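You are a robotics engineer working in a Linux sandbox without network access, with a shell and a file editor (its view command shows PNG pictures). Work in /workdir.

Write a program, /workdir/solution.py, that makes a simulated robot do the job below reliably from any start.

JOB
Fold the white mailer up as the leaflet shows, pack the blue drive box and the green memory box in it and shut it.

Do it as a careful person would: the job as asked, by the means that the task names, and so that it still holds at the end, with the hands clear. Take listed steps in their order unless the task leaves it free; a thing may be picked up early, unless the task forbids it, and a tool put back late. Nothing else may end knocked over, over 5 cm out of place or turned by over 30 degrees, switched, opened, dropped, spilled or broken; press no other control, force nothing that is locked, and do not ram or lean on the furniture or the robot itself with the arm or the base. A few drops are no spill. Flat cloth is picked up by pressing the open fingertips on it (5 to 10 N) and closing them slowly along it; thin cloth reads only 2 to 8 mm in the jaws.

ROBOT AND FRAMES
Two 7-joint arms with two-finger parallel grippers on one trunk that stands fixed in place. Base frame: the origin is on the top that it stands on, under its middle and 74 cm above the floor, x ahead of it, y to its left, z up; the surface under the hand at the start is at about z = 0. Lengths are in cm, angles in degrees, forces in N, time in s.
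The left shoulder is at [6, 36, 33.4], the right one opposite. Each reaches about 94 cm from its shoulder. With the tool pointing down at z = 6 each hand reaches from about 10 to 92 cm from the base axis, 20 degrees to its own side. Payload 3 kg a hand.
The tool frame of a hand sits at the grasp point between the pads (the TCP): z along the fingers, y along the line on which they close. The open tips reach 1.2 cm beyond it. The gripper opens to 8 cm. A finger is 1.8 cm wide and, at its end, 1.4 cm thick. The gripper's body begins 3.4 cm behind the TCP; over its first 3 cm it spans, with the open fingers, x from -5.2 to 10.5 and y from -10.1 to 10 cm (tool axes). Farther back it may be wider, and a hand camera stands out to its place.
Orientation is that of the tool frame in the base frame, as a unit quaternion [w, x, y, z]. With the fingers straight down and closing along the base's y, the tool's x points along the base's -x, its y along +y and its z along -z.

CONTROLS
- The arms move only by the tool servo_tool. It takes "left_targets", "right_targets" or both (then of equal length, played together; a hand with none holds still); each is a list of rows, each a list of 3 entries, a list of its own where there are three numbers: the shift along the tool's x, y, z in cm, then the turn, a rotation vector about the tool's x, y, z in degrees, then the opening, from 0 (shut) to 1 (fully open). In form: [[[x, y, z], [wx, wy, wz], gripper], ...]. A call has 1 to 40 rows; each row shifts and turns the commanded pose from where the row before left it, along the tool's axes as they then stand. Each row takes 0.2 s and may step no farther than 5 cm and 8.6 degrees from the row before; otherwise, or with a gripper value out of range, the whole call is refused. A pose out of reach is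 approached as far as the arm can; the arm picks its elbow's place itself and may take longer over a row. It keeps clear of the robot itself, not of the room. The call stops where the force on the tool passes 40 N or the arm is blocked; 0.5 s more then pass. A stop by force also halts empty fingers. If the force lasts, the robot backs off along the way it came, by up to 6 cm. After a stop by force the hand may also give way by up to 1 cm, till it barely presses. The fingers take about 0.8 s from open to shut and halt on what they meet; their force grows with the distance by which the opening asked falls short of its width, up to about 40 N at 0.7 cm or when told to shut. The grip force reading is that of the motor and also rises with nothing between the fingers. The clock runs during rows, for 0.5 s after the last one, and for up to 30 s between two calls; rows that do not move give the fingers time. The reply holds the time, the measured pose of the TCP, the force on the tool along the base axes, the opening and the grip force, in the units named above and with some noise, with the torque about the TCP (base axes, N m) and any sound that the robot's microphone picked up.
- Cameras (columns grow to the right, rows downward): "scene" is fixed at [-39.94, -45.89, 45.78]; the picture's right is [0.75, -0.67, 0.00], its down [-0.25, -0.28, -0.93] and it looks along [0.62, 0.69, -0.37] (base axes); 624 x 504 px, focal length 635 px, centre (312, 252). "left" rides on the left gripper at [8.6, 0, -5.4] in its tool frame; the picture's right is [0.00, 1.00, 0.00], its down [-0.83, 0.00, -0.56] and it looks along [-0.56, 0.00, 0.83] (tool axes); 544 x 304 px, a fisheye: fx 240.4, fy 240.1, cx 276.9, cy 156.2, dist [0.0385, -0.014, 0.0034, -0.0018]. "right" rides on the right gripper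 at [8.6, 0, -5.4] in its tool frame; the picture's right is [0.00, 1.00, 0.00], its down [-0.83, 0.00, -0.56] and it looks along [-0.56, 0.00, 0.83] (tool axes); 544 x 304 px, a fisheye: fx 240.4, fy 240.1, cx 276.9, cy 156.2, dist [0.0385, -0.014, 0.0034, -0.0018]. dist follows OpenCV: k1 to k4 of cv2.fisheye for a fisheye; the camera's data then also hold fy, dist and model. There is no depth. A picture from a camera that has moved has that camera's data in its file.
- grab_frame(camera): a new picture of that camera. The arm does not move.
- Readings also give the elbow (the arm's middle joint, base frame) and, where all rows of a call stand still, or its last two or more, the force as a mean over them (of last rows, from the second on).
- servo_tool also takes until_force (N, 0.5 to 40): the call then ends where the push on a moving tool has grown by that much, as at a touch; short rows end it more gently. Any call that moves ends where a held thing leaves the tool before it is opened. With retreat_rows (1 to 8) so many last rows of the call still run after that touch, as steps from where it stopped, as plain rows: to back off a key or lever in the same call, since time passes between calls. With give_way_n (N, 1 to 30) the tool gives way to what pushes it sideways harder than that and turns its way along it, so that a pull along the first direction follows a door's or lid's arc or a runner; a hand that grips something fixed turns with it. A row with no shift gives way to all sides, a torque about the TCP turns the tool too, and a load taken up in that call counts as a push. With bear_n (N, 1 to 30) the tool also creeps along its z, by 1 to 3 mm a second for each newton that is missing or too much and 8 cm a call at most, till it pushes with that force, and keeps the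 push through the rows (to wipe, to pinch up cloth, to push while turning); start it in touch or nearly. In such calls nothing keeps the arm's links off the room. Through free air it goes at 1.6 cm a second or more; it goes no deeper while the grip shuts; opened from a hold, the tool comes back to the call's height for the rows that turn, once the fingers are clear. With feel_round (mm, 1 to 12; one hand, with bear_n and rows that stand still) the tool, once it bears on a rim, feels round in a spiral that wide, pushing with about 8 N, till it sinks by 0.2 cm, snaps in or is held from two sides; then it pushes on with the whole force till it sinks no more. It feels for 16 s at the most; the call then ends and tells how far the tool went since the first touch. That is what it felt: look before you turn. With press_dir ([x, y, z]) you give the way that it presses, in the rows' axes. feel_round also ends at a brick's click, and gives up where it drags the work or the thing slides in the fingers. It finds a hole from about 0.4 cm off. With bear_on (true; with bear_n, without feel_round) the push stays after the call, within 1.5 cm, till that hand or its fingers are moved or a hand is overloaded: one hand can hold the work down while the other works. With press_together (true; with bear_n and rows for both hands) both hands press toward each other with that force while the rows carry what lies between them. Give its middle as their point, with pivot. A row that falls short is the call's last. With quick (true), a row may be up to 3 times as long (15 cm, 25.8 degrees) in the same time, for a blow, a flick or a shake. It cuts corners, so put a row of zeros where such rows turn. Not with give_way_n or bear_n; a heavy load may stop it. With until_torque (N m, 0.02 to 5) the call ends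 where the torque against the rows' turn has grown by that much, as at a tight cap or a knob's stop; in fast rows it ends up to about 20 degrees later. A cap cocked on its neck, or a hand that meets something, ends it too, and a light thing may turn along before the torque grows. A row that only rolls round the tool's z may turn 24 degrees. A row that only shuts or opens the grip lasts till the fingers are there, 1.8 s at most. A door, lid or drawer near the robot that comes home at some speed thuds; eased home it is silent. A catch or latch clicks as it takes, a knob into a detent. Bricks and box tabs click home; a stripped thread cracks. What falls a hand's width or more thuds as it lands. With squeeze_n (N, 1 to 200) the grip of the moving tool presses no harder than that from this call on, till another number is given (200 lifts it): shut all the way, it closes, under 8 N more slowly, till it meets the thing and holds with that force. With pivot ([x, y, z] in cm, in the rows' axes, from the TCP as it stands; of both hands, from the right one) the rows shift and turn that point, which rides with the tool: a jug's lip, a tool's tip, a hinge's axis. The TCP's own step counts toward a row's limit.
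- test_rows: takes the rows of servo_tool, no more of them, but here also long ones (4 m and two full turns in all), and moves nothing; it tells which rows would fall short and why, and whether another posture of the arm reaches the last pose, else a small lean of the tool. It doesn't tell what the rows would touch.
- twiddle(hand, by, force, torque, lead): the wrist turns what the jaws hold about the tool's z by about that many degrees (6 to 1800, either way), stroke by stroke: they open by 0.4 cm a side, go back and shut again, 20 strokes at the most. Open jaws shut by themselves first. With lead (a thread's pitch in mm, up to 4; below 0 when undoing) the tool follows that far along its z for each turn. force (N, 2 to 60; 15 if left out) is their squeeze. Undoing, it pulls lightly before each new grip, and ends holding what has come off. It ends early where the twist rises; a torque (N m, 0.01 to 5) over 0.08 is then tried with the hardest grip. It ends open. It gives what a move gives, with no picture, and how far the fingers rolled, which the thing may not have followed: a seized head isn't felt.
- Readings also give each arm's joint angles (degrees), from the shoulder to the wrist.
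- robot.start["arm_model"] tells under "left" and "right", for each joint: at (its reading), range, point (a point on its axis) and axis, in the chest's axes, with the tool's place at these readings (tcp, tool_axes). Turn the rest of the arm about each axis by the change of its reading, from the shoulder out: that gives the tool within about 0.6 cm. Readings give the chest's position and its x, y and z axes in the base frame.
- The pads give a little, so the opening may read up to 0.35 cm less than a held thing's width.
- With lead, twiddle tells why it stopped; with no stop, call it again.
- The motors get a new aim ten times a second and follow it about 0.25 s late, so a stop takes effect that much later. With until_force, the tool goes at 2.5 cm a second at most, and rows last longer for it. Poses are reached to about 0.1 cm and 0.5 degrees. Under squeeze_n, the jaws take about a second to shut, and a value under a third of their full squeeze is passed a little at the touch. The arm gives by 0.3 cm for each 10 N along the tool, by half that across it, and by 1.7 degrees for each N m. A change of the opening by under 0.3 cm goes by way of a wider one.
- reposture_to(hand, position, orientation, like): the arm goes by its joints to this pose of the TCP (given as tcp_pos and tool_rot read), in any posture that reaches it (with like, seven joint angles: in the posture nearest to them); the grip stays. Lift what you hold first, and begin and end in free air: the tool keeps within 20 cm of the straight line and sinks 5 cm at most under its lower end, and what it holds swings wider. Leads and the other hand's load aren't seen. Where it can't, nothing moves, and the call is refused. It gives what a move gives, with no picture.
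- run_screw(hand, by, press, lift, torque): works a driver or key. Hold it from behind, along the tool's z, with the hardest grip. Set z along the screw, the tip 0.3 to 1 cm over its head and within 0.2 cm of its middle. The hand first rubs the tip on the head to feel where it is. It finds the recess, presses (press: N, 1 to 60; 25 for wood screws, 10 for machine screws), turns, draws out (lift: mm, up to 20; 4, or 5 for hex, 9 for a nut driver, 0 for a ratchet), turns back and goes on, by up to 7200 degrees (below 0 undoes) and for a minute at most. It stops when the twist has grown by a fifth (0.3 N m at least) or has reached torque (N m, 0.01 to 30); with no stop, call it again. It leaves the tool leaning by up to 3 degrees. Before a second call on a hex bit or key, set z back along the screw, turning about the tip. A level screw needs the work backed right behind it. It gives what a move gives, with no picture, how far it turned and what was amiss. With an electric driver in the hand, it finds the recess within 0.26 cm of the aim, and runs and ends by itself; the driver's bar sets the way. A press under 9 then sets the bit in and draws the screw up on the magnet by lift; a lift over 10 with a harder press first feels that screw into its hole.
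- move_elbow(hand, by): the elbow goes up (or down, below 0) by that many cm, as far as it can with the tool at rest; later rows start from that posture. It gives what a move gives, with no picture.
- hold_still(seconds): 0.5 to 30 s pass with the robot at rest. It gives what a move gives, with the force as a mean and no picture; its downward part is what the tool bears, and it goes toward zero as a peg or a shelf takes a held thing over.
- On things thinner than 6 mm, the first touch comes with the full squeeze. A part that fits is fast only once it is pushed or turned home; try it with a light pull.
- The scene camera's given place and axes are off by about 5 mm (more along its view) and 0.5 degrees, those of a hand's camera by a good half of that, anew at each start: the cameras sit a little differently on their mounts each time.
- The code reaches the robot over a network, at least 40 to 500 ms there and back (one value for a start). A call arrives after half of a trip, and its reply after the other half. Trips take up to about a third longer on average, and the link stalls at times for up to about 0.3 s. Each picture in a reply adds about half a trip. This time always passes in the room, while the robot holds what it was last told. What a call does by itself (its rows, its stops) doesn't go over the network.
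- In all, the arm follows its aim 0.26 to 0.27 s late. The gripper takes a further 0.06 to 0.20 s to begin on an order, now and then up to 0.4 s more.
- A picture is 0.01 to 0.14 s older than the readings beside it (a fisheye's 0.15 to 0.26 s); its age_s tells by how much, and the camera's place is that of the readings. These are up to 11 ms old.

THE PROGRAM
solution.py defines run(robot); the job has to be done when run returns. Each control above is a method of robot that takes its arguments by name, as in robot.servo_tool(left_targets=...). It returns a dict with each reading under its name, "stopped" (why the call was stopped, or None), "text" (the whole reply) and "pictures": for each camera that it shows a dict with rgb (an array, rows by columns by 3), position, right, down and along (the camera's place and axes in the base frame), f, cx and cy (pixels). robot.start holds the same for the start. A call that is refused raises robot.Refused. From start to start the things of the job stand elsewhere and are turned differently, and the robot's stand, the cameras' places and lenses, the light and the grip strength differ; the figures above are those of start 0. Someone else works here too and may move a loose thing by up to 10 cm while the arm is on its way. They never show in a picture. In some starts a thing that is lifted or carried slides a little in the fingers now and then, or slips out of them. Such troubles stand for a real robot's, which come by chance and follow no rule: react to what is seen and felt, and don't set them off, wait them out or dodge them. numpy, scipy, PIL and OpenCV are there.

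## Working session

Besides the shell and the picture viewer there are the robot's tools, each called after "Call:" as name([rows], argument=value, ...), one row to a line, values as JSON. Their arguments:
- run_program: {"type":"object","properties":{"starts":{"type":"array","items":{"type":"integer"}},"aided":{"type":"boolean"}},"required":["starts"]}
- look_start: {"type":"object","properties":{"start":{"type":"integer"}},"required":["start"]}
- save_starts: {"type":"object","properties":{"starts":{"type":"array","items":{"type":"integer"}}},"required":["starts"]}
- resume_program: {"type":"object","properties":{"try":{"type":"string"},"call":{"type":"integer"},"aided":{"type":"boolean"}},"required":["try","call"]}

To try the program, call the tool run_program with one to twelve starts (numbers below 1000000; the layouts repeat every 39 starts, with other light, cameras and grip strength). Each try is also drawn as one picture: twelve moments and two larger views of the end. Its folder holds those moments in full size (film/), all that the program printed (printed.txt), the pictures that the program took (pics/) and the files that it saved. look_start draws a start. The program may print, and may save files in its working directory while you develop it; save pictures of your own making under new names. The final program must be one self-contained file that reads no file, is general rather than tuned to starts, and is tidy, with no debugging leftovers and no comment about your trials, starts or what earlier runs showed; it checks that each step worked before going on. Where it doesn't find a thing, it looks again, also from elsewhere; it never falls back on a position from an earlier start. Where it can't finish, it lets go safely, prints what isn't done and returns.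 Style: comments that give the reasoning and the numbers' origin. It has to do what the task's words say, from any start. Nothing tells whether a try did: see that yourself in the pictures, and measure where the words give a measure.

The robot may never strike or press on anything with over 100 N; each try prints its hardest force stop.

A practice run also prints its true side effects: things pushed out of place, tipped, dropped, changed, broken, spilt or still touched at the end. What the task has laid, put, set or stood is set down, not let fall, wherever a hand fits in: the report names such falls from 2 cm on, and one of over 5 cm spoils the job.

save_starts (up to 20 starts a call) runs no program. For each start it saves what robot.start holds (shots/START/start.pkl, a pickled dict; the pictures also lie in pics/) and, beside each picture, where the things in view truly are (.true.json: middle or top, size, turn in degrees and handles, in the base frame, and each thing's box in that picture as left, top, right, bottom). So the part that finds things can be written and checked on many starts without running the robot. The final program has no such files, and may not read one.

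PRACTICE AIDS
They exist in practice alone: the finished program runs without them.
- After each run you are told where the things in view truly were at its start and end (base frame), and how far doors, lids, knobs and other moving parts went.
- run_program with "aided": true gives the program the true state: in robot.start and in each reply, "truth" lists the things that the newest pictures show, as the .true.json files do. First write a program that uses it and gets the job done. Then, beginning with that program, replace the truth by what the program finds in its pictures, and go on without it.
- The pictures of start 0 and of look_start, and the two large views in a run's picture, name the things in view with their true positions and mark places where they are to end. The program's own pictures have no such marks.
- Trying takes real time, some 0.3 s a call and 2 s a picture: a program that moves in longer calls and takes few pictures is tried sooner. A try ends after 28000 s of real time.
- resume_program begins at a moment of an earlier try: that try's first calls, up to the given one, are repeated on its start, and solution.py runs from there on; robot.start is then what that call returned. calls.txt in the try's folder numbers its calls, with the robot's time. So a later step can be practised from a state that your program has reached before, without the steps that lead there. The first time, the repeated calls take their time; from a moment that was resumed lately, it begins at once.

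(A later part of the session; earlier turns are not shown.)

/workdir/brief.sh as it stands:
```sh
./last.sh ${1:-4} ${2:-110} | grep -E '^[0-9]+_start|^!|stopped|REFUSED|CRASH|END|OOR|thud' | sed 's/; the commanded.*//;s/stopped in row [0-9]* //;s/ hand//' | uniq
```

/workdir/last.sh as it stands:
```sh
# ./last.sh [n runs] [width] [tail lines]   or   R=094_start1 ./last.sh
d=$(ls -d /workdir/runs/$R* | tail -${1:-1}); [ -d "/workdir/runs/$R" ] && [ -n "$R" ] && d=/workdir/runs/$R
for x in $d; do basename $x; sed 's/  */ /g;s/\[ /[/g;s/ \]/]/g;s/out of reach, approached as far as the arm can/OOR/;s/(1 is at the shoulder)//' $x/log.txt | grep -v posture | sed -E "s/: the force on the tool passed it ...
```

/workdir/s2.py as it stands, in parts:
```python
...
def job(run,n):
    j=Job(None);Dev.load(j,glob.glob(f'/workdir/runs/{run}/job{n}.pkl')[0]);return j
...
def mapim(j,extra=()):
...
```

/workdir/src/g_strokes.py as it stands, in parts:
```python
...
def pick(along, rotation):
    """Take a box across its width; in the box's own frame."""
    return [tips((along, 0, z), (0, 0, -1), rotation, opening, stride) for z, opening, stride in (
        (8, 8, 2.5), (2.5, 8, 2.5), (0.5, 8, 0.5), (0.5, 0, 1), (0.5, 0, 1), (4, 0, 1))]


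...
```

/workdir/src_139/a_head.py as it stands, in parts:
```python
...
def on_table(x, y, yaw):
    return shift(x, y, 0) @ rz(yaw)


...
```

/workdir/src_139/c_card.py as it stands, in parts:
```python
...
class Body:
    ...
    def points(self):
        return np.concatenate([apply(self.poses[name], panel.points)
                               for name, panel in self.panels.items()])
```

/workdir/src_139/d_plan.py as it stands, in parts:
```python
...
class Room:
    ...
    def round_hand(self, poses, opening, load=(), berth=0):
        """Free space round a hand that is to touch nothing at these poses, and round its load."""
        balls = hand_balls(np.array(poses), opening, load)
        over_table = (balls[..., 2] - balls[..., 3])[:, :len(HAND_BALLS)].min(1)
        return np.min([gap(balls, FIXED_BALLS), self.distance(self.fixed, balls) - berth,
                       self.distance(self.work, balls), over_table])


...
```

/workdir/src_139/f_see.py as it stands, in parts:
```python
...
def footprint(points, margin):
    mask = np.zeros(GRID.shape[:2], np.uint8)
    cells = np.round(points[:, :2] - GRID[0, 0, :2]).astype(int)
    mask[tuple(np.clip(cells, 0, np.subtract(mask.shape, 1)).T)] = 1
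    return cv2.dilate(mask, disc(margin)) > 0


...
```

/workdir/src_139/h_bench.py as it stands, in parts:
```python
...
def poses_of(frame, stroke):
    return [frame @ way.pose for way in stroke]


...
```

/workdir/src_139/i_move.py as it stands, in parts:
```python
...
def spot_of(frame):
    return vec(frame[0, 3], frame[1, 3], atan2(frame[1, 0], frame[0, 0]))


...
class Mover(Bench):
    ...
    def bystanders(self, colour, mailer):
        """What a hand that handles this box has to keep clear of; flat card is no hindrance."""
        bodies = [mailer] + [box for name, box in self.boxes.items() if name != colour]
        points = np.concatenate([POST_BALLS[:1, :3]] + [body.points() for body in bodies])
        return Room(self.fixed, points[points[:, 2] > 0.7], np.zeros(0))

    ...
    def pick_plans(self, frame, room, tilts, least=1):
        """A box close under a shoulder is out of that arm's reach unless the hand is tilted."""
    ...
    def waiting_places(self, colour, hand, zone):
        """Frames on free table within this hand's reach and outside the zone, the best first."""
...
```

Call:
run_program(starts=[1117,1118,1119,1120,1121,1122,1123,1124,1125,1126,1127,1128], aided=true)

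```text
start 1117: the program ran to its end; ended at 914 s after 333 calls; force stops 0; side effects: none; picture: runs/144_start1117/film.png
truly, at the start (base frame, cm): white mailer middle [17.7, 0.1, 0.2], turned 106.0 degrees; blue drive box middle [20.2, -30.4, 0.8], turned 145.0 degrees; white mailer inside top [17.3, 0.0, 0.3], turned 106.0 degrees; green memory box middle [18.2, 26.3, 0.8], turned 159.0 degrees
truly, at the end (base frame, cm): white mailer middle [27.8, -10.1, 0.2], turned 60.0 degrees; white mailer left wall top middle [23.5, -17.5, 6.1], turned to 85.4 degrees (shut 90.0, open 0.0); white mailer left lid wing middle [24.0, -16.8, 3.9], turned to 90.3 degrees (shut 90.0, open 0.0); white mailer left outer wall middle [23.4, -17.8, 3.1], turned to 89.5 degrees (shut 90.0, open 0.0); white mailer left inner wall middle [23.7, -17.2, 3.2], turned to 93.9 degrees (shut 90.0, open 0.0)
truly, parts that move: white mailer right front ear turns from 90 (shut) to 0 (open) degrees: -0 at the start, -0 to 142.8 on the way, 89.4 at the end; white mailer right wall top turns from 90 (shut) to 0 (open) degrees: 0 at the start, 0 to 98.1 on the way, 89 at the end; white mailer right outer wall turns from 90 (shut) to 0 (open) degrees: -0 at the start, -0 to 90.4 on the way, 89.5 at the end; white mailer right inner wall turns from 90 (shut) to 0 (open) degrees: 0 at the start, 0 to 107.2 on the way, 90.3 at the end; white mailer front wall turns from 90 (shut) to 0 (open) degrees: 0 at the start, -0.4 to 87.7 on the way, 83.9 at the end; white mailer right back ear turns from 90 (shut) to 0 (open) degrees: 0 at the start, 0 to 143 on the way, 89.5 at the end; white mailer back wall turns from 90 (shut) to 0 (open) degrees: -0 at the start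, -0.1 to 91.3 on the way, 91.3 at the end; white mailer right lid wing turns from 90 (shut) to 0 (open) degrees: 0 at the start, 0 to 157.9 on the way, 90.6 at the end

start 1118: the program ran to its end; ended at 1120 s after 370 calls; force stops 2, the hardest at 40 N; side effects: none; picture: runs/144_start1118/film.png
truly, at the start (base frame, cm): white mailer middle [4.0, -18.9, 0.2], turned -77.0 degrees; blue drive box middle [12.4, 17.8, 0.8], turned 46.0 degrees; white mailer inside top [4.4, -18.9, 0.3], turned -77.0 degrees; green memory box middle [21.8, -35.9, 0.8], turned 129.0 degrees; mailer leaflet middle [51.1, -18.3, 13.3], turned -81.0 degrees
truly, at the end (base frame, cm): white mailer middle [23.9, -10.4, 0.2], turned 105.0 degrees; white mailer left wall top middle [26.1, -18.6, 6.1], turned to 88.9 degrees (shut 90.0, open 0.0); white mailer left outer wall middle [26.2, -19.0, 3.1], turned to 89.5 degrees (shut 90.0, open 0.0); white mailer left lid wing middle [25.9, -17.7, 3.8], turned to 93.5 degrees (shut 90.0, open 0.0); white mailer left inner wall middle [26.0, -18.3, 3.2], turned to 90.4 degrees (shut 90.0, open 0.0); mailer leaflet middle [51.1, -18.3, 13.3], turned -81.0 degrees; mug middle [58.0, -60.0, 4.8], turned -50.0 degrees
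truly, parts that move: white mailer right lid wing turns from 90 (shut) to 0 (open) degrees: 0 at the start, 0 to 161.8 on the way, 93.3 at the end; white mailer right back ear turns from 90 (shut) to 0 (open) degrees: 0 at the start, 0 to 144.4 on the way, 89.5 at the end; white mailer left lid wing turns from 90 (shut) to 0 (open) degrees: 0 at the start, 0 to 162.3 on the way, 93.5 at the end; white mailer left back ear turns from 90 (shut) to 0 (open) degrees: 0 at the start, 0 to 145.9 on the way, 89.5 at the end; white mailer left inner wall turns from 90 (shut) to 0 (open) degrees: 0 at the start, 0 to 109.2 on the way, 90.4 at the end; white mailer left wall top turns from 90 (shut) to 0 (open) degrees: 0 at the start, -0.7 to 90 on the way, 88.9 at the end; white mailer left outer wall turns from 90 (shut) to 0 (open) degrees: -0 at the start, -0 to 90.4 on the way, 89.5 at the end; white mailer tuck flap turns from 90 (shut) to 0 (open) degrees: -0 at the start, -0 to 100.8 on the way, 89.5 at the end

start 1119: the program ran to its end; ended at 938 s after 370 calls; force stops 1, the hardest at 40 N; side effects: none; picture: runs/144_start1119/film.png
truly, at the start (base frame, cm): white mailer middle [12.0, -19.3, 0.2], turned -108.0 degrees; blue drive box middle [13.7, 16.4, 0.8], turned -154.0 degrees; white mailer inside top [12.4, -19.4, 0.3], turned -108.0 degrees; green memory box middle [23.8, -55.3, 0.8], turned -173.0 degrees; mailer leaflet middle [51.4, -12.2, 13.3], turned -75.0 degrees; white mailer left lid wing middle [30.8, -15.0, 0.2], turned to 0.0 degrees (shut 90.0, open 0.0); white mailer tuck flap middle [35.2, -26.7, 0.2], turned to -0.0 degrees (shut 90.0, open 0.0)
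truly, at the end (base frame, cm): white mailer middle [23.2, 5.6, 0.2], turned 110.0 degrees; blue drive box middle [42.0, -39.0, 0.8], turned -134.0 degrees; white mailer inside top [22.8, 5.5, 0.3], turned 110.0 degrees; green memory box middle [27.3, -6.2, 0.8], turned 27.0 degrees; white mailer tuck flap middle [16.1, 3.0, 19.0], turned to 0.0 degrees (shut 90.0, open 0.0); white mailer left wall top middle [26.2, -2.4, 6.1], turned to 84.5 degrees (shut 90.0, open 0.0); white mailer front wall middle [28.6, 7.6, 3.1], turned to 83.4 degrees (shut 90.0, open 0.0); white mailer left front ear middle [29.3, -1.2, 3.2], turned to 89.4 degrees (shut 90.0, open 0.0); white mailer left lid wing middle [20.3, -5.9, 11.3], turned to -0.3 degrees (shut 90.0, open 0.0); white mailer lid middle [16.9, 3.3, 11.2], turned to -0.5 degrees (shut 90.0, open 0.0); mailer leaflet middle [51.4, -12.2, 13.3], turned -75.0 degrees; white mailer left inner wall middle [26.0, -2.0, 3.2], turned to 94.8 degrees (shut 90.0, open 0.0); white mailer left outer wall middle [26.3, -2.7, 3.1], turned to 89.5 degrees (shut 90.0, open 0.0); white mailer right wall top middle [20.3, 13.6, 6.1], turned to 88.3 degrees (shut 90.0, open 0.0); white mailer right front ear middle [23.4, 14.8, 3.2], turned to 89.4 degrees (shut 90.0, open 0.0); white mailer right lid wing middle [13.5, 12.6, 11.3], turned to 0.2 degrees (shut 90.0, open 0.0)
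truly, parts that move: white mailer left lid wing turns from 90 (shut) to 0 (open) degrees: 0 at the start, -0.3 to 0.3 on the way, -0.3 at the end; white mailer tuck flap turns from 90 (shut) to 0 (open) degrees: -0 at the start, -0 to -0 on the way, 0 at the end; white mailer right lid wing turns from 90 (shut) to 0 (open) degrees: 0 at the start, 0 to 0.2 on the way, 0.2 at the end; white mailer right back ear turns from 90 (shut) to 0 (open) degrees: 0 at the start, 0 to 142.9 on the way, 89.4 at the end; white mailer lid turns from 90 (shut) to 0 (open) degrees: -0 at the start, -1.6 to 0.1 on the way, -0.5 at the end; white mailer back wall turns from 90 (shut) to 0 (open) degrees: -0 at the start, -0.1 to 89.8 on the way, 83.6 at the end; white mailer left inner wall turns from 90 (shut) to 0 (open) degrees: 0 at the start, 0 to 109.8 on the way, 94.8 at the end; white mailer left wall top turns from 90 (shut) to 0 (open) degrees: 0 at the start, -0.7 to 89.7 on the way, 84.5 at the end

start 1120: the program ran to its end; ended at 936 s after 344 calls; force stops 0; side effects: none; picture: runs/144_start1120/film.png
truly, at the start (base frame, cm): white mailer middle [27.9, 5.3, 0.2], turned 53.0 degrees; blue drive box middle [23.3, -32.9, 0.8], turned 100.0 degrees; white mailer inside top [27.6, 5.5, 0.3], turned 53.0 degrees; green memory box middle [29.1, 29.9, 0.8], turned 18.0 degrees; white mailer right inner wall middle [38.9, 19.9, 0.2], turned to 0.0 degrees (shut 90.0, open 0.0); white mailer right wall top middle [36.9, 17.4, 0.2], turned to 0.0 degrees (shut 90.0, open 0.0); white mailer right outer wall middle [35.0, 14.7, 0.2], turned to -0.0 degrees (shut 90.0, open 0.0); white mailer right front ear middle [41.0, 9.0, 0.2], turned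 to -0.0 degrees (shut 90.0, open 0.0); white mailer front wall middle [34.5, 0.3, 0.2], turned to 0.0 degrees (shut 90.0, open 0.0); white mailer left front ear middle [27.9, -8.3, 0.2], turned to -0.0 degrees (shut 90.0, open 0.0); white mailer right back ear middle [27.8, 18.9, 0.2], turned to 0.0 degrees (shut 90.0, open 0.0); white mailer right lid wing middle [20.5, 23.2, 0.2], turned to 0.0 degrees (shut 90.0, open 0.0); white mailer left outer wall middle [20.8, -4.1, 0.2], turned to -0.0 degrees (shut 90.0, open 0.0); white mailer left wall top middle [18.8, -6.8, 0.2], turned to 0.0 degrees (shut 90.0, open 0.0); white mailer left inner wall middle [16.9, -9.3, 0.2], turned to 0.0 degrees (shut 90.0, open 0.0); white mailer back wall middle [21.2, 10.3, 0.2], turned to -0.0 degrees (shut 90.0, open 0.0)
truly, at the end (base frame, cm): white mailer middle [27.9, -10.1, 0.2], turned 60.0 degrees; white mailer left wall top middle [23.7, -17.5, 6.1], turned to 84.0 degrees (shut 90.0, open 0.0); white mailer left lid wing middle [24.1, -16.8, 3.8], turned to 88.9 degrees (shut 90.0, open 0.0); white mailer left outer wall middle [23.5, -17.8, 3.1], turned to 89.6 degrees (shut 90.0, open 0.0); white mailer left inner wall middle [23.9, -17.1, 3.2], turned to 95.3 degrees (shut 90.0, open 0.0)
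truly, parts that move: white mailer right inner wall turns from 90 (shut) to 0 (open) degrees: 0 at the start, 0 to 105.6 on the way, 90.2 at the end; white mailer right wall top turns from 90 (shut) to 0 (open) degrees: 0 at the start, 0 to 98.1 on the way, 89.1 at the end; white mailer right outer wall turns from 90 (shut) to 0 (open) degrees: -0 at the start, -0 to 90.4 on the way, 89.5 at the end; white mailer right front ear turns from 90 (shut) to 0 (open) degrees: -0 at the start, -0 to 143.5 on the way, 89.4 at the end; white mailer front wall turns from 90 (shut) to 0 (open) degrees: 0 at the start, 0 to 87.3 on the way, 83.9 at the end; white mailer left front ear turns from 90 (shut) to 0 (open) degrees: -0 at the start, -0 to 145.2 on the way, 89.4 at the end; white mailer right back ear turns from 90 (shut) to 0 (open) degrees: 0 at the start, -0.1 to 141.6 on the way, 89.5 at the end; white mailer right lid wing turns from 90 (shut) to 0 (open) degrees: 0 at the start, 0 to 155.7 on the way, 89.2 at the end

start 1121: the program ran to its end; ended at 1108 s after 372 calls; force stops 1, the hardest at 40 N; side effects: none; picture: runs/144_start1121/film.png
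truly, at the start (base frame, cm): white mailer middle [9.7, -16.1, 0.2], turned -79.0 degrees; blue drive box middle [17.4, 19.1, 0.8], turned -117.0 degrees; white mailer inside top [10.1, -16.1, 0.3], turned -79.0 degrees; green memory box middle [22.6, -54.3, 0.8], turned -19.0 degrees; mailer leaflet middle [58.1, -11.0, 13.3], turned -81.0 degrees; white mailer right inner wall middle [13.3, -34.1, 0.2], turned to 0.0 degrees (shut 90.0, open 0.0); white mailer right lid wing middle [27.9, -22.5, 0.2], turned to 0.0 degrees (shut 90.0, open 0.0); white mailer right back ear middle [19.9, -25.2, 0.2], turned to 0.0 degrees (shut 90.0, open 0.0); white mailer tuck flap middle [33.6, -11.4, 0.2], turned to -0.0 degrees (shut 90.0, open 0.0); white mailer right wall top middle [12.7, -30.9, 0.2], turned to 0.0 degrees (shut 90.0, open 0.0); mug middle [63.0, -65.0, 4.8], turned -50.0 degrees; white mailer right outer wall middle [12.0, -27.7, 0.2], turned to -0.0 degrees (shut 90.0, open 0.0); insulating tape middle [66.0, -51.0, 1.0], turned -90.0 degrees
truly, at the end (base frame, cm): white mailer middle [28.0, -10.0, 0.2], turned 60.0 degrees; white mailer left wall top middle [23.7, -17.3, 6.1], turned to 84.9 degrees (shut 90.0, open 0.0); white mailer left lid wing middle [24.1, -16.6, 3.9], turned to 90.1 degrees (shut 90.0, open 0.0); white mailer left outer wall middle [23.5, -17.6, 3.1], turned to 89.5 degrees (shut 90.0, open 0.0); white mailer left inner wall middle [23.9, -17.0, 3.2], turned to 94.4 degrees (shut 90.0, open 0.0)
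truly, parts that move: white mailer right inner wall turns from 90 (shut) to 0 (open) degrees: 0 at the start, 0 to 105.3 on the way, 90 at the end; white mailer right lid wing turns from 90 (shut) to 0 (open) degrees: 0 at the start, 0 to 160.3 on the way, 92.5 at the end; white mailer right back ear turns from 90 (shut) to 0 (open) degrees: 0 at the start, 0 to 143.8 on the way, 89.5 at the end; white mailer tuck flap turns from 90 (shut) to 0 (open) degrees: -0 at the start, -0.1 to 101.4 on the way, 89.9 at the end; white mailer right wall top turns from 90 (shut) to 0 (open) degrees: 0 at the start, 0 to 98.5 on the way, 89.3 at the end; white mailer right outer wall turns from 90 (shut) to 0 (open) degrees: -0 at the start, -0 to 90.5 on the way, 89.5 at the end; white mailer left lid wing turns from 90 (shut) to 0 (open) degrees: 0 at the start, 0 to 156.1 on the way, 90.1 at the end; white mailer left inner wall turns from 90 (shut) to 0 (open) degrees: 0 at the start, 0 to 108.8 on the way, 94.4 at the end

start 1122: the program ran to its end; ended at 972 s after 358 calls; force stops 0; side effects: none; picture: runs/144_start1122/film.png
truly, at the start (base frame, cm): white mailer middle [26.7, 14.5, 0.2], turned 89.0 degrees; blue drive box middle [19.4, -21.2, 0.8], turned -73.0 degrees; white mailer inside top [26.3, 14.5, 0.3], turned 89.0 degrees; green memory box middle [33.4, 43.1, 0.8], turned -13.0 degrees; white mailer left front ear middle [34.8, 3.6, 0.2], turned to -0.0 degrees (shut 90.0, open 0.0); white mailer front wall middle [35.0, 14.4, 0.2], turned to 0.0 degrees (shut 90.0, open 0.0); white mailer right inner wall middle [26.9, 32.8, 0.2], turned to 0.0 degrees (shut 90.0, open 0.0); white mailer left outer wall middle [26.6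, 2.7, 0.2], turned to -0.0 degrees (shut 90.0, open 0.0); white mailer left wall top middle [26.6, -0.6, 0.2], turned to 0.0 degrees (shut 90.0, open 0.0); white mailer left inner wall middle [26.5, -3.8, 0.2], turned to 0.0 degrees (shut 90.0, open 0.0); white mailer right front ear middle [35.0, 25.3, 0.2], turned to -0.0 degrees (shut 90.0, open 0.0); white mailer right wall top middle [26.8, 29.6, 0.2], turned to 0.0 degrees (shut 90.0, open 0.0); white mailer right outer wall middle [26.8, 26.3, 0.2], turned to -0.0 degrees (shut 90.0, open 0.0)
truly, at the end (base frame, cm): white mailer middle [28.0, -10.0, 0.2], turned 60.0 degrees; white mailer left wall top middle [23.8, -17.4, 6.1], turned to 86.1 degrees (shut 90.0, open 0.0); white mailer left front ear middle [26.7, -19.0, 3.2], turned to 89.4 degrees (shut 90.0, open 0.0); white mailer left lid wing middle [24.2, -16.7, 3.9], turned to 88.9 degrees (shut 90.0, open 0.0); white mailer left outer wall middle [23.6, -17.7, 3.1], turned to 89.5 degrees (shut 90.0, open 0.0); white mailer left inner wall middle [24.0, -17.0, 3.2], turned to 93.2 degrees (shut 90.0, open 0.0)
truly, parts that move: white mailer left front ear turns from 90 (shut) to 0 (open) degrees: -0 at the start, -0 to 144.2 on the way, 89.4 at the end; white mailer front wall turns from 90 (shut) to 0 (open) degrees: 0 at the start, -0.4 to 89 on the way, 84 at the end; white mailer right inner wall turns from 90 (shut) to 0 (open) degrees: 0 at the start, -0.9 to 108.1 on the way, 89 at the end; white mailer left outer wall turns from 90 (shut) to 0 (open) degrees: -0 at the start, -0 to 90.4 on the way, 89.5 at the end; white mailer left wall top turns from 90 (shut) to 0 (open) degrees: 0 at the start, -0.6 to 91 on the way, 86.1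 at the end; white mailer left inner wall turns from 90 (shut) to 0 (open) degrees: 0 at the start, 0 to 109.9 on the way, 93.2 at the end; white mailer right front ear turns from 90 (shut) to 0 (open) degrees: -0 at the start, -0 to 139.3 on the way, 89.4 at the end; white mailer right wall top turns from 90 (shut) to 0 (open) degrees: 0 at the start, 0 to 98.2 on the way, 90.3 at the end

start 1123: the program ran to its end; ended at 942 s after 327 calls; force stops 1, the hardest at 40 N; side effects: none; picture: runs/144_start1123/film.png
truly, at the start (base frame, cm): white mailer middle [26.5, -0.8, 0.2], turned 92.0 degrees; blue drive box middle [26.0, -40.5, 0.8], turned 26.0 degrees; white mailer inside top [26.1, -0.8, 0.3], turned 92.0 degrees; green memory box middle [12.2, 19.8, 0.8], turned 135.0 degrees; white mailer right front ear middle [34.2, 10.4, 0.2], turned to -0.0 degrees (shut 90.0, open 0.0); white mailer front wall middle [34.8, -0.4, 0.2], turned to 0.0 degrees (shut 90.0, open 0.0); white mailer left front ear middle [35.2, -11.3, 0.2], turned to -0.0 degrees (shut 90.0, open 0.0); white mailer left inner wall middle [27.3, -19.1, 0.2], turned to 0.0 degrees (shut 90.0, open 0.0); white mailer right outer wall middle [26.0, 11.0, 0.2], turned to -0.0 degrees (shut 90.0, open 0.0); white mailer right wall top middle [25.8, 14.3, 0.2], turned to 0.0 degrees (shut 90.0, open 0.0); white mailer left wall top middle [27.2, -15.9, 0.2], turned to 0.0 degrees (shut 90.0, open 0.0); white mailer right inner wall middle [25.7, 17.5, 0.2], turned to 0.0 degrees (shut 90.0, open 0.0)
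truly, at the end (base frame, cm): white mailer left wall top middle [23.6, -17.0, 6.1], turned to 84.7 degrees (shut 90.0, open 0.0); white mailer left lid wing middle [24.0, -16.3, 3.9], turned to 88.9 degrees (shut 90.0, open 0.0); white mailer left outer wall middle [23.5, -17.3, 3.1], turned to 89.5 degrees (shut 90.0, open 0.0); white mailer left inner wall middle [23.8, -16.6, 3.2], turned to 94.5 degrees (shut 90.0, open 0.0)
truly, parts that move: white mailer right front ear turns from 90 (shut) to 0 (open) degrees: -0 at the start, -0 to 141.8 on the way, 89.4 at the end; white mailer front wall turns from 90 (shut) to 0 (open) degrees: 0 at the start, -0.3 to 88.2 on the way, 83.8 at the end; white mailer left front ear turns from 90 (shut) to 0 (open) degrees: -0 at the start, -0 to 144.6 on the way, 89.4 at the end; white mailer left inner wall turns from 90 (shut) to 0 (open) degrees: 0 at the start, 0 to 110 on the way, 94.5 at the end; white mailer right outer wall turns from 90 (shut) to 0 (open) degrees: -0 at the start, -0 to 90.4 on the way, 89.5 at the end; white mailer right wall top turns from 90 (shut) to 0 (open) degrees: 0 at the start, 0 to 97.9 on the way, 88.4 at the end; white mailer left wall top turns from 90 (shut) to 0 (open) degrees: 0 at the start, -0.7 to 89.7 on the way, 84.7 at the end; white mailer right inner wall turns from 90 (shut) to 0 (open) degrees: 0 at the start, 0 to 111.3 on the way, 90.9 at the end

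start 1124: the program ran to its end; ended at 1209 s after 432 calls; force stops 5, the hardest at 40 N; side effects: none; picture: runs/144_start1124/film.png
truly, at the start (base frame, cm): white mailer middle [19.7, 4.5, 0.2], turned 102.0 degrees; blue drive box middle [15.4, -24.5, 0.8], turned 125.0 degrees; white mailer inside top [19.4, 4.4, 0.3], turned 102.0 degrees; green memory box middle [0.0, 22.0, 0.8], turned -47.0 degrees; white mailer left front ear middle [30.0, -4.5, 0.2], turned to -0.0 degrees (shut 90.0, open 0.0); white mailer left inner wall middle [23.5, -13.4, 0.2], turned to 0.0 degrees (shut 90.0, open 0.0)
truly, at the end (base frame, cm): white mailer middle [27.8, -9.9, 0.2], turned 60.0 degrees; white mailer left wall top middle [23.6, -17.3, 6.1], turned to 85.9 degrees (shut 90.0, open 0.0); white mailer left front ear middle [26.5, -19.0, 3.2], turned to 89.4 degrees (shut 90.0, open 0.0); white mailer left lid wing middle [24.0, -16.6, 3.9], turned to 88.9 degrees (shut 90.0, open 0.0); white mailer left outer wall middle [23.4, -17.6, 3.1], turned to 89.5 degrees (shut 90.0, open 0.0); white mailer left inner wall middle [23.8, -17.0, 3.2], turned to 93.3 degrees (shut 90.0, open 0.0)
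truly, parts that move: white mailer left front ear turns from 90 (shut) to 0 (open) degrees: -0 at the start, -0 to 145.1 on the way, 89.4 at the end; white mailer left inner wall turns from 90 (shut) to 0 (open) degrees: 0 at the start, 0 to 110 on the way, 93.3 at the end; white mailer right outer wall turns from 90 (shut) to 0 (open) degrees: -0 at the start, -0 to 90.4 on the way, 89.5 at the end; white mailer right wall top turns from 90 (shut) to 0 (open) degrees: 0 at the start, 0 to 98.3 on the way, 89.9 at the end; white mailer right front ear turns from 90 (shut) to 0 (open) degrees: -0 at the start, -0 to 142 on the way, 89.4 at the end; white mailer right inner wall turns from 90 (shut) to 0 (open) degrees: 0 at the start, 0 to 108.4 on the way, 89.4 at the end; white mailer right back ear turns from 90 (shut) to 0 (open) degrees: 0 at the start, 0 to 144.5 on the way, 89.5 at the end; white mailer front wall turns from 90 (shut) to 0 (open) degrees: 0 at the start, -0.5 to 88.8 on the way, 83.9 at the end

start 1125: the program ran to its end; ended at 1155 s after 403 calls; force stops 2, the hardest at 40 N; side effects: none; picture: runs/144_start1125/film.png
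truly, at the start (base frame, cm): white mailer middle [20.1, 21.7, 0.2], turned 70.0 degrees; blue drive box middle [15.2, -12.5, 0.8], turned -164.0 degrees; white mailer inside top [19.7, 21.8, 0.3], turned 70.0 degrees; green memory box middle [24.4, 50.9, 0.8], turned -91.0 degrees; white mailer front wall middle [27.9, 18.9, 0.2], turned to 0.0 degrees (shut 90.0, open 0.0); white mailer right inner wall middle [26.3, 38.9, 0.2], turned to 0.0 degrees (shut 90.0, open 0.0); white mailer left front ear middle [24.1, 8.7, 0.2], turned to -0.0 degrees (shut 90.0, open 0.0); white mailer right wall top middle [25.2, 35.9, 0.2], turned to 0.0 degrees (shut 90.0, open 0.0); white mailer right front ear middle [31.5, 29.1, 0.2], turned to -0.0 degrees (shut 90.0, open 0.0); white mailer right outer wall middle [24.1, 32.8, 0.2], turned to -0.0 degrees (shut 90.0, open 0.0); white mailer right back ear middle [16.1, 34.7, 0.2], turned to 0.0 degrees (shut 90.0, open 0.0); white mailer left outer wall middle [16.1, 10.6, 0.2], turned to -0.0 degrees (shut 90.0, open 0.0); white mailer left wall top middle [15.0, 7.5, 0.2], turned to 0.0 degrees (shut 90.0, open 0.0); white mailer left inner wall middle [13.9, 4.5, 0.2], turned to 0.0 degrees (shut 90.0, open 0.0)
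truly, at the end (base frame, cm): white mailer lid middle [27.2, -9.8, 6.0], turned to 95.9 degrees (shut 90.0, open 0.0); white mailer left wall top middle [23.4, -17.5, 6.1], turned to 85.9 degrees (shut 90.0, open 0.0); white mailer left lid wing middle [23.3, -16.4, 3.8], turned to 91.6 degrees (shut 90.0, open 0.0); white mailer right wall top middle [32.1, -2.8, 6.1], turned to 89.7 degrees (shut 90.0, open 0.0); white mailer tuck flap middle [31.9, -12.6, 3.4], turned to 82.4 degrees (shut 90.0, open 0.0); white mailer left inner wall middle [23.6, -17.2, 3.2], turned to 93.4 degrees (shut 90.0, open 0.0); white mailer left outer wall middle [23.3, -17.8, 3.1], turned to 89.5 degrees (shut 90.0, open 0.0); white mailer front wall middle [32.7, -13.1, 3.1], turned to 84.1 degrees (shut 90.0, open 0.0); white mailer back wall middle [22.9, -7.3, 3.1], turned to 84.6 degrees (shut 90.0, open 0.0); white mailer right lid wing middle [31.1, -3.3, 3.8], turned to 92.0 degrees (shut 90.0, open 0.0); white mailer right inner wall middle [31.9, -3.2, 3.2], turned to 89.6 degrees (shut 90.0, open 0.0); white mailer right outer wall middle [32.3, -2.5, 3.1], turned to 89.5 degrees (shut 90.0, open 0.0)
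truly, parts that move: white mailer front wall turns from 90 (shut) to 0 (open) degrees: 0 at the start, -0.2 to 89.6 on the way, 84.1 at the end; white mailer right inner wall turns from 90 (shut) to 0 (open) degrees: 0 at the start, -0.2 to 108.6 on the way, 89.6 at the end; white mailer left front ear turns from 90 (shut) to 0 (open) degrees: -0 at the start, -0 to 144.3 on the way, 89.4 at the end; white mailer right wall top turns from 90 (shut) to 0 (open) degrees: 0 at the start, 0 to 98.1 on the way, 89.7 at the end; white mailer right front ear turns from 90 (shut) to 0 (open) degrees: -0 at the start, -0 to 144.5 on the way, 89.4 at the end; white mailer right outer wall turns from 90 (shut) to 0 (open) degrees: -0 at the start, -0 to 90.5 on the way, 89.5 at the end; white mailer right back ear turns from 90 (shut) to 0 (open) degrees: 0 at the start, 0 to 141.3 on the way, 89.4 at the end; white mailer left outer wall turns from 90 (shut) to 0 (open) degrees: -0 at the start, -0.1 to 90.4 on the way, 89.5 at the end

start 1126: the program ran to its end; ended at 925 s after 319 calls; force stops 0; side effects: none; picture: runs/144_start1126/film.png
truly, at the start (base frame, cm): white mailer middle [33.5, 14.9, 0.2], turned 94.0 degrees; blue drive box middle [19.7, -19.3, 0.8], turned -175.0 degrees; white mailer inside top [33.1, 14.9, 0.3], turned 94.0 degrees; green memory box middle [30.6, 44.5, 0.8], turned 71.0 degrees; white mailer left front ear middle [42.5, 4.7, 0.2], turned to -0.0 degrees (shut 90.0, open 0.0); white mailer left wall top middle [34.6, -0.2, 0.2], turned to 0.0 degrees (shut 90.0, open 0.0); white mailer left inner wall middle [34.9, -3.4, 0.2], turned to 0.0 degrees (shut 90.0, open 0.0); white mailer left outer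 wall middle [34.4, 3.1, 0.2], turned to -0.0 degrees (shut 90.0, open 0.0); white mailer front wall middle [41.8, 15.5, 0.2], turned to 0.0 degrees (shut 90.0, open 0.0); white mailer left back ear middle [26.1, 3.4, 0.2], turned to 0.0 degrees (shut 90.0, open 0.0); white mailer right inner wall middle [32.0, 33.1, 0.2], turned to 0.0 degrees (shut 90.0, open 0.0); white mailer right wall top middle [32.3, 29.9, 0.2], turned to 0.0 degrees (shut 90.0, open 0.0); white mailer back wall middle [25.1, 14.2, 0.2], turned to -0.0 degrees (shut 90.0, open 0.0); white mailer right front ear middle [40.8, 26.4, 0.2], turned to -0.0 degrees (shut 90.0, open 0.0); white mailer right outer wall middle [32.5, 26.6, 0.2], turned to -0.0 degrees (shut 90.0, open 0.0); white mailer left lid wing middle [17.7, 3.8, 0.2], turned to 0.0 degrees (shut 90.0, open 0.0)
truly, at the end (base frame, cm): white mailer left wall top middle [23.4, -17.3, 6.1], turned to 85.4 degrees (shut 90.0, open 0.0); white mailer left lid wing middle [23.8, -16.6, 3.9], turned to 89.6 degrees (shut 90.0, open 0.0); white mailer left outer wall middle [23.2, -17.6, 3.1], turned to 89.5 degrees (shut 90.0, open 0.0); white mailer left inner wall middle [23.6, -17.0, 3.2], turned to 93.9 degrees (shut 90.0, open 0.0)
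truly, parts that move: white mailer left front ear turns from 90 (shut) to 0 (open) degrees: -0 at the start, -0 to 145 on the way, 89.4 at the end; white mailer left wall top turns from 90 (shut) to 0 (open) degrees: 0 at the start, -0.6 to 90.6 on the way, 85.4 at the end; white mailer left inner wall turns from 90 (shut) to 0 (open) degrees: 0 at the start, 0 to 109.9 on the way, 93.9 at the end; white mailer left outer wall turns from 90 (shut) to 0 (open) degrees: -0 at the start, -0 to 90.4 on the way, 89.5 at the end; white mailer front wall turns from 90 (shut) to 0 (open) degrees: 0 at the start, 0 to 86.1 on the way, 83.9 at the end; white mailer left back ear turns from 90 (shut) to 0 (open) degrees: 0 at the start, 0 to 144.3 on the way, 89.5 at the end; white mailer right inner wall turns from 90 (shut) to 0 (open) degrees: 0 at the start, 0 to 109.5 on the way, 90.3 at the end; white mailer right wall top turns from 90 (shut) to 0 (open) degrees: 0 at the start, 0 to 97.9 on the way, 89 at the end

start 1127: the program ran to its end; ended at 1116 s after 357 calls; force stops 0; side effects: none; picture: runs/144_start1127/film.png
truly, at the start (base frame, cm): white mailer middle [9.6, -17.6, 0.2], turned -77.0 degrees; blue drive box middle [22.2, 11.6, 0.8], turned -131.0 degrees; white mailer inside top [10.0, -17.5, 0.3], turned -77.0 degrees; green memory box middle [27.1, -41.7, 0.8], turned 152.0 degrees; mailer leaflet middle [53.3, -13.8, 13.3], turned -104.0 degrees; white mailer tuck flap middle [33.3, -12.0, 0.2], turned to -0.0 degrees (shut 90.0, open 0.0)
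truly, at the end (base frame, cm): white mailer left wall top middle [23.6, -17.3, 6.1], turned to 83.9 degrees (shut 90.0, open 0.0); white mailer left outer wall middle [23.4, -17.6, 3.1], turned to 89.6 degrees (shut 90.0, open 0.0); white mailer left lid wing middle [24.1, -16.5, 3.8], turned to 93.9 degrees (shut 90.0, open 0.0); white mailer left inner wall middle [23.8, -17.0, 3.2], turned to 95.3 degrees (shut 90.0, open 0.0)
truly, parts that move: white mailer tuck flap turns from 90 (shut) to 0 (open) degrees: -0 at the start, -0 to 101.6 on the way, 89.7 at the end; white mailer right inner wall turns from 90 (shut) to 0 (open) degrees: 0 at the start, 0 to 107.1 on the way, 89.6 at the end; white mailer right back ear turns from 90 (shut) to 0 (open) degrees: 0 at the start, 0 to 143.8 on the way, 89.5 at the end; white mailer right lid wing turns from 90 (shut) to 0 (open) degrees: 0 at the start, 0 to 161.2 on the way, 92.8 at the end; white mailer right wall top turns from 90 (shut) to 0 (open) degrees: 0 at the start, 0 to 98.1 on the way, 89.7 at the end; white mailer right outer wall turns from 90 (shut) to 0 (open) degrees: -0 at the start, -0 to 90.4 on the way, 89.5 at the end; white mailer left lid wing turns from 90 (shut) to 0 (open) degrees: 0 at the start, -0.7 to 163.4 on the way, 93.9 at the end; white mailer left inner wall turns from 90 (shut) to 0 (open) degrees: 0 at the start, 0 to 109.8 on the way, 95.3 at the end

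start 1128: the program ran to its end; ended at 965 s after 345 calls; force stops 0; side effects: none; picture: runs/144_start1128/film.png
truly, at the start (base frame, cm): white mailer middle [23.2, -10.6, 0.2], turned 78.0 degrees; blue drive box middle [28.5, -40.4, 0.8], turned -138.0 degrees; white mailer inside top [22.8, -10.5, 0.3], turned 78.0 degrees; green memory box middle [19.2, 21.4, 0.8], turned -157.0 degrees; white mailer left front ear middle [29.0, -22.9, 0.2], turned to -0.0 degrees (shut 90.0, open 0.0); white mailer left inner wall middle [19.5, -28.6, 0.2], turned to 0.0 degrees (shut 90.0, open 0.0); white mailer left wall top middle [20.1, -25.4, 0.2], turned to 0.0 degrees (shut 90.0, open 0.0); white mailer left outer wall middle [20.8, -22.2, 0.2], turned to -0.0 degrees (shut 90.0, open 0.0); white mailer front wall middle [31.3, -12.3, 0.2], turned to 0.0 degrees (shut 90.0, open 0.0); white mailer left back ear middle [12.9, -19.6, 0.2], turned to 0.0 degrees (shut 90.0, open 0.0); white mailer right front ear middle [33.4, -1.7, 0.2], turned to -0.0 degrees (shut 90.0, open 0.0)
truly, at the end (base frame, cm): white mailer left wall top middle [23.7, -17.1, 6.1], turned to 84.5 degrees (shut 90.0, open 0.0); white mailer left lid wing middle [24.2, -16.4, 4.0], turned to 89.8 degrees (shut 90.0, open 0.0); white mailer left outer wall middle [23.6, -17.4, 3.1], turned to 89.5 degrees (shut 90.0, open 0.0); white mailer left inner wall middle [23.9, -16.8, 3.2], turned to 94.7 degrees (shut 90.0, open 0.0)
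truly, parts that move: white mailer left front ear turns from 90 (shut) to 0 (open) degrees: -0 at the start, -0 to 144.3 on the way, 89.4 at the end; white mailer left inner wall turns from 90 (shut) to 0 (open) degrees: 0 at the start, 0 to 111.4 on the way, 94.7 at the end; white mailer left wall top turns from 90 (shut) to 0 (open) degrees: 0 at the start, -0.7 to 89.9 on the way, 84.5 at the end; white mailer left outer wall turns from 90 (shut) to 0 (open) degrees: -0 at the start, -0 to 90.3 on the way, 89.5 at the end; white mailer front wall turns from 90 (shut) to 0 (open) degrees: 0 at the start, -0.1 to 87.9 on the way, 83.9 at the end; white mailer left back ear turns from 90 (shut) to 0 (open) degrees: 0 at the start, 0 to 144.9 on the way, 89.5 at the end; white mailer right front ear turns from 90 (shut) to 0 (open) degrees: -0 at the start, -0 to 143.2 on the way, 89.4 at the end; white mailer right inner wall turns from 90 (shut) to 0 (open) degrees: 0 at the start, 0 to 107.4 on the way, 90.3 at the end
```

```bash
cd /workdir; ./brief.sh 12 | head -70; R=144_start1119 ./last.sh 1 170 | tail -32
```

```text
144_start1117
END B91>91 L89>89 T90>90 rt89 lt85
144_start1118
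 23>> (right) at 40 N
! 25 setting the blue box aside: the box is not in the jaws
 146>> (left) at 40 N
END B91>91 L90>90 T90>90 rt88 lt89
144_start1119
 180>> (left) at 40 N
 262>> (left): the held thing left the tool
! 264 packing the green box: the box is not in the jaws
CRASH Unfinished('packing the green box') [('run', 5), ('pack_both', 261), ('pack', 221), ('attempt', 72), ('a
144_start1120
END B91>91 L89>89 T90>90 rt89 lt84
144_start1121
 199>> (right) at 40 N
! 266 packing the green box: the box is not in the jaws
END B91>91 L89>89 T90>90 rt89 lt85
144_start1122
 174>> (left): the held thing left the tool
END B91>91 L89>89 T90>90 rt90 lt86
144_start1123
 153>> (right) at 40 N
! 217 packing the green box: the box is not in the jaws
END B91>91 L88>88 T91>91 rt88 lt85
144_start1124
 REFUSED it found no way there; no
! 31 setting the green box aside: the right arm found no free way
 92>> (left) at 40 N
 94>> (left) at 40 N
 96>> (left) at 40 N
 98>> (left) at 40 N
 100>> (left) at 40 N
! 318 packing the blue box: the box has been moved
END B91>91 L89>89 T90>90 rt90 lt86
144_start1125
 100>> (left) at 40 N
 179>> (right) at 40 N
! again 336 shutting the lid
! again 353 shutting the lid
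! again 370 shutting the lid
! again 387 shutting the lid
CRASH Unfinished('shutting the lid') [('close_up', 267), ('shut', 252), ('fold', 123), ('attempt', 72), ('atte
144_start1126
END B91>91 L88>88 T90>90 rt89 lt85
144_start1127
END B91>91 L89>89 T90>90 rt90 lt84
144_start1128
END B91>91 L88>88 T91>91 rt89 lt84
50 t114 L2.4 see [8. -0.3 -90.3] | 
63 t157 R1.6 see [8. -0.6 -89.7] rbe83 | 
78 t200 L1.2 see [8.1 -0.4 -90.1] lbe84 | 
84 t216 L2.7 see [12.7 -3.8 -132.5] | 
91 t241 L2.1 see [12.8 -3.6 -133.1] B43 | 
99 t265 L2.8 see [21.1 -7.9 120.2] | true [-0.1 -0.2 0.8] 
117 t313 R2.2 see [21.2 -8.1 120.9] lfe83 | 
132 t355 L1.9 see [21.4 -8.2 120.4] rfe83 | 
142 t389 L1.9 see [21.2 -8.2 120.] F47 | 
149 t407 L2.4 see [26.6 -9.8 111.1] | 
166 t452 L1.9 see [26.5 -9.9 111.2] ro25 | rt7
 180>> heard: click, click
 180>> stopped in row 2 (left hand) at 40 N
194 t516 L1.4 l24:0.40 see [26.1 -9.6 107.8] F84 B84 L6 ro90 rt90 ri90 | L-0 B88 lfe79 lbe77
201 t534 L1.5 see [24. 4.8 108.1] | L-0 lfe79 lbe77
222 t583 R2.6 see [23.7 4.8 107.9] lo23 | lt6
 232>> heard: click, click
242 t636 R2.4 r22:0.39 see [23.5 4.7 107.9] lo90 lt90 li90 | li94 lt85
242 <transfer green R2.1 tilt15 [24. -55. 7.] [33. -19. 0.]
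252 <transfer green L2.5 tilt0 [33. -19. 0.] [24. 5. 108.]
 262>> stopped in row 9 (left hand): the held thing left the tool; the commanded pose is now the measured one
! 264 packing the green box: the box is not in the jaws
269 t726 R2.6 L3.0 see [23.5 4.8 108.] | li94 lt85
271 <drag green [30. -5. -123.]
283 <drag green [27. -12. -148.]
294 <drag green [29. -6. -148.]
306 <drag green [27. -12. -149.]
320 <drag green [29. -6. -148.]
333 <drag green [27. -13. -149.]
344 <drag green [29. -6. -149.]
356 <drag green [27. -13. -150.]
CRASH Unfinished('packing the green box') [('run', 5), ('pack_both', 261), ('pack', 221), ('attempt', 72), ('attempt', 52)]
```

```bash
cd /workdir && cat > t2.py <<'E'
from s2 import *
j=job('144_start1119',269);c='green'
for spot in ((27,-12.5,-148),(29,-6,-148)):
    j.boxes[c]=j.boxes[c].at(on_table(*spot))
    room=j.bystanders(c,j.mailer)
    T=list(j.pick_plans(j.boxes[c].frame,room,(0,15,-15,30,-30,42,-42)));print(spot,[(t.hand,round(t.rating,1)) for t in T])
    for tilt in (0,15,-15,30,-30,42,-42):
        print(tilt,[round(float(room.round_hand(poses_of(j.boxes[c].frame,pick(2.5*sin(tilt)*cos(h),rz(h)@ry(180+tilt))),8)),1) for h in (0,180)],end='; ')
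    zone=footprint(j.mailer.points(),6)|footprint(j.boxes[c].points(),2)
    for h in HANDS: print(h,[spot_of(f).round().tolist() for f in islice(j.waiting_places(c,h,zone),24)][::4])
cv2.imwrite('/tmp/a.png',mapim(j))
E
python3 t2.py; cat src/d_plan.py | sed -n '1,120p'
```

```text
(27, -12.5, -148) []
0 [-0.7, -0.7]; 15 [-2.6, -1.0]; -15 [-1.0, -2.6]; 30 [-0.8, -1.6]; -30 [-1.6, -0.8]; 42 [-0.5, -2.2]; -42 [-2.2, -1.4]; left [[36.0, 23.0, 0.0], [36.0, 23.0, 180.0], [39.0, 19.0, 0.0], [39.0, 19.0, 180.0], [37.0, 28.0, 0.0], [37.0, 28.0, 180.0]]
right [[34.0, -21.0, 0.0], [34.0, -21.0, 180.0], [38.0, -24.0, 0.0], [38.0, -24.0, 180.0], [38.0, -18.0, 90.0], [34.0, -27.0, 90.0]]
(29, -6, -148) []
0 [-1.0, -1.0]; 15 [-1.0, -1.1]; -15 [-1.1, -1.0]; 30 [-2.9, -1.4]; -30 [-1.4, -2.9]; 42 [-2.4, -2.0]; -42 [-2.0, -2.4]; left [[36.0, 23.0, 0.0], [36.0, 23.0, 180.0], [39.0, 19.0, 0.0], [39.0, 19.0, 180.0], [37.0, 28.0, 0.0], [37.0, 28.0, 180.0]]
right [[33.0, -19.0, 0.0], [33.0, -19.0, 180.0], [36.0, -23.0, 0.0], [36.0, -23.0, 180.0], [36.0, -15.0, 0.0], [36.0, -15.0, -90.0]]
# ---------------------------------------------------------------- keeping clear
# The robot is modelled by balls (x, y, z, radius).  Sizes come from the stated size of the
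# gripper and from pictures of the links.

HAND_BALLS = np.array(
    [(0, y, z, r) for y in np.linspace(-7.8, 7.8, 7) for z, r in ((-5.6, 2.4), (-8.5, 2.9))]
    + [(0, 6.3, -12.5, 2.7), (0, -6.3, -12.5, 2.7), (0, 0, -12.7, 4.5), (0, 0, -16.7, 4.5),
       (0, 0, -20.7, 4.6), (0, 0, -24.3, 4.6), (-3.5, 0, -6, 2.2), (6, 0, -8, 1.2),
       (9.1, 0, -6.4, 2.1)])
POST_BALLS = np.array(
    [(0, 0, 1.5, 5.3), (0, 0, 6, 3.6)] + [(x, 0, 9.5, 2.3) for x in (-8, -4, 0, 2.7, 5.3)]
    + [(-0.18 * (z - 9), 0, z, 2.3) for z in range(12, 80, 4)])
# The low parts of an arm's foot, the column on it, and the berth that the robot gives to both.
FOOT_BALLS, COLUMN_BALLS, BERTH_BALLS = (np.concatenate([balls, balls * vec(1, -1, 1, 1)]) for balls in (
    [(6, -36, 1, 6.9), (1, -36, 3, 6.5)] + list(product((6, 3, 0, -2.5), (-29.2, -42.8), [0], [2.6])),
    [(6, -36, z, 6) for z in (6, 10, 14, 18, 23, 28, 33.4)], [(6, -36, z, 10.3) for z in (2, 7.5, 13)]))
FIXED_BALLS = np.concatenate([POST_BALLS, COLUMN_BALLS, BERTH_BALLS])

RANDOM = np.random.default_rng(0)


def hand_balls(poses, opening=None, load=()):
    """Balls of the hand at poses (n, 4, 4); with an opening, those of the fingers too."""
    balls = [*HAND_BALLS, *load]
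    if opening is not None:
        for s in (1, -1):
            balls += [(0, s * (opening / 2 + 0.67), 0.3, 1), (0, s * (opening / 2 + 1.5), -2, 1.3)]
    balls = np.array(balls)
    centres = balls[:, :3] @ poses[:, :3, :3].transpose(0, 2, 1) + poses[:, None, :3, 3]
    return np.concatenate([centres, 0 * centres[..., :1] + balls[:, 3:]], -1)


def arm_balls(hand, joints):
    """Tool poses, balls from shoulder to elbow, and balls from there to the wrist."""
    poses, points, axes = chain(hand, joints)
    shoulder, elbow, wrist, flange = (points[:, k] for k in (0, 3, 4, 6))
    z2, z3, z4, z5 = (axes[:, k] for k in (1, 2, 3, 4))
    bulge = axes[:, 5]  # either forearm passes its wrist on the inner side
    upper = ([(shoulder + d * z2, 5.6) for d in (-7.5, 7.5)]
             + [(shoulder + d * z3, 5.9) for d in (7, 13, 19, 25)]
             + [(elbow + d * z4, 5.5) for d in (-6, 0, 6)]
             + [(wrist - d * z5, 5.6) for d in (31, 23)])
    lower = [(wrist - d * z5 + b * bulge, r) for d, b, r in (
        (18, 5.2, 4.2), (13.5, 8, 3.2), (9, 8.8, 3.2), (5, 9.5, 3.4), (0, 8.2, 5), (0, 3.5, 5),
        (0, -0.5, 5))] + [((wrist + flange) / 2, 4.7)]
    return poses, *(np.stack([np.insert(centre, 3, radius, 1) for centre, radius in part], 1)
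                    for part in (upper, lower))


def gap(balls, others):
    """Least distance from each set of balls (n, k, 4) to the balls `others` (.., m, 4)."""
    a, b = balls[..., :3], others[..., :3]
    square = dot(a, a)[..., None] + dot(b, b)[..., None, :] - 2 * a @ np.swapaxes(b, -1, -2)
    return (np.sqrt(np.abs(square)) - balls[..., 3:] - others[..., None, :, 3]).min((-1, -2))


def whole_arm(hand, joints, opening=0):
    poses, upper, lower = arm_balls(hand, joints)
    return np.concatenate([upper, lower, hand_balls(poses, opening)], 1)


class Room:
    """What an arm has to keep clear of: fixed things, the work and the other arm."""

    def __init__(self, fixed, work, other_arm):
        self.fixed, self.work, self.other_arm = fixed, cKDTree(work), other_arm.reshape(-1, 4)

    @staticmethod
    def distance(tree, balls):
        near = tree.query(balls[..., :3], distance_upper_bound=13)[0]
        return (np.minimum(near, 13) - balls[..., 3]).min(-1)

    def clearance(self, hand, joints, opening=None):
        """Free space round postures (n, 7).  Without an opening the hand is at work: its
        distance to the table and the card is then set by the stroke, and not judged here."""
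        poses, upper, lower = arm_balls(hand, joints)
        moving = np.concatenate([lower, hand_balls(poses, opening)], 1)
        whole = np.concatenate([upper, moving], 1)
        off_work = whole if opening is not None else np.concatenate([upper, lower], 1)
        # The robot refuses to bring a forearm nearer than 2.5 cm to its shoulder, or an upper arm
        # to the post.  Beyond x = -28 and 64 there may be the wall at which the table stands.
        return np.min([3 * (gap(moving, upper[:, :4]) - 2.7),
                       gap(moving, FIXED_BALLS), gap(upper, POST_BALLS) - 2.5,
                       gap(whole, self.other_arm),
                       self.distance(self.fixed, whole) / (1 if opening is None else 2.5),
                       self.distance(self.work, off_work),
                       (off_work[..., 2] - off_work[..., 3]).min(1),
                       (46 - np.abs(whole[..., 0] - 18) - whole[..., 3]).min(1)], 0)

    def round_hand(self, poses, opening, load=(), berth=0):
        """Free space round a hand that is to touch nothing at these poses, and round its load."""
        balls = hand_balls(np.array(poses), opening, load)
        over_table = (balls[..., 2] - balls[..., 3])[:, :len(HAND_BALLS)].min(1)
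        return np.min([gap(balls, FIXED_BALLS), self.distance(self.fixed, balls) - berth,
                       self.distance(self.work, balls), over_table])


def joint_room(joints):
    """Distance to the joints' ends, weighed like cm of clearance."""
    room = np.minimum(joints - JOINT_LOW, JOINT_HIGH - joints) / vec(8, 5, 8, 2, 8, 4, 6)
    return room.min(-1)


def rated_tracks(hand, room, poses, shunned):
    """Ways for the arm to go along the poses, best first, with their ratings.  Those that begin
    near a shunned posture are marked down."""
    path = [poses[0]]
    for pose in poses[1:]:
        move, rotation = step_between(path[-1], pose)
        if norm(move) > 1 or norm(rotation) > 4:
            path += line(path[-1], pose, 2.5, 10)
    starts = postures(hand, poses[0], 6)
    if len(starts):
        starts = starts[room.clearance(hand, starts) > -1]
    if not len(starts):
        return np.zeros((0, len(path), 7)), np.zeros(0)
    tracks = follow(hand, starts, path)
    # Large joint steps mark a pass close to a singular posture, where the servo may flip.
    jerk = np.abs(np.diff(tracks, axis=1, prepend=tracks[:, :1])).max((1, 2))
    ease = np.minimum(joint_room(tracks).min(1), (50 - jerk) / 8)
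```

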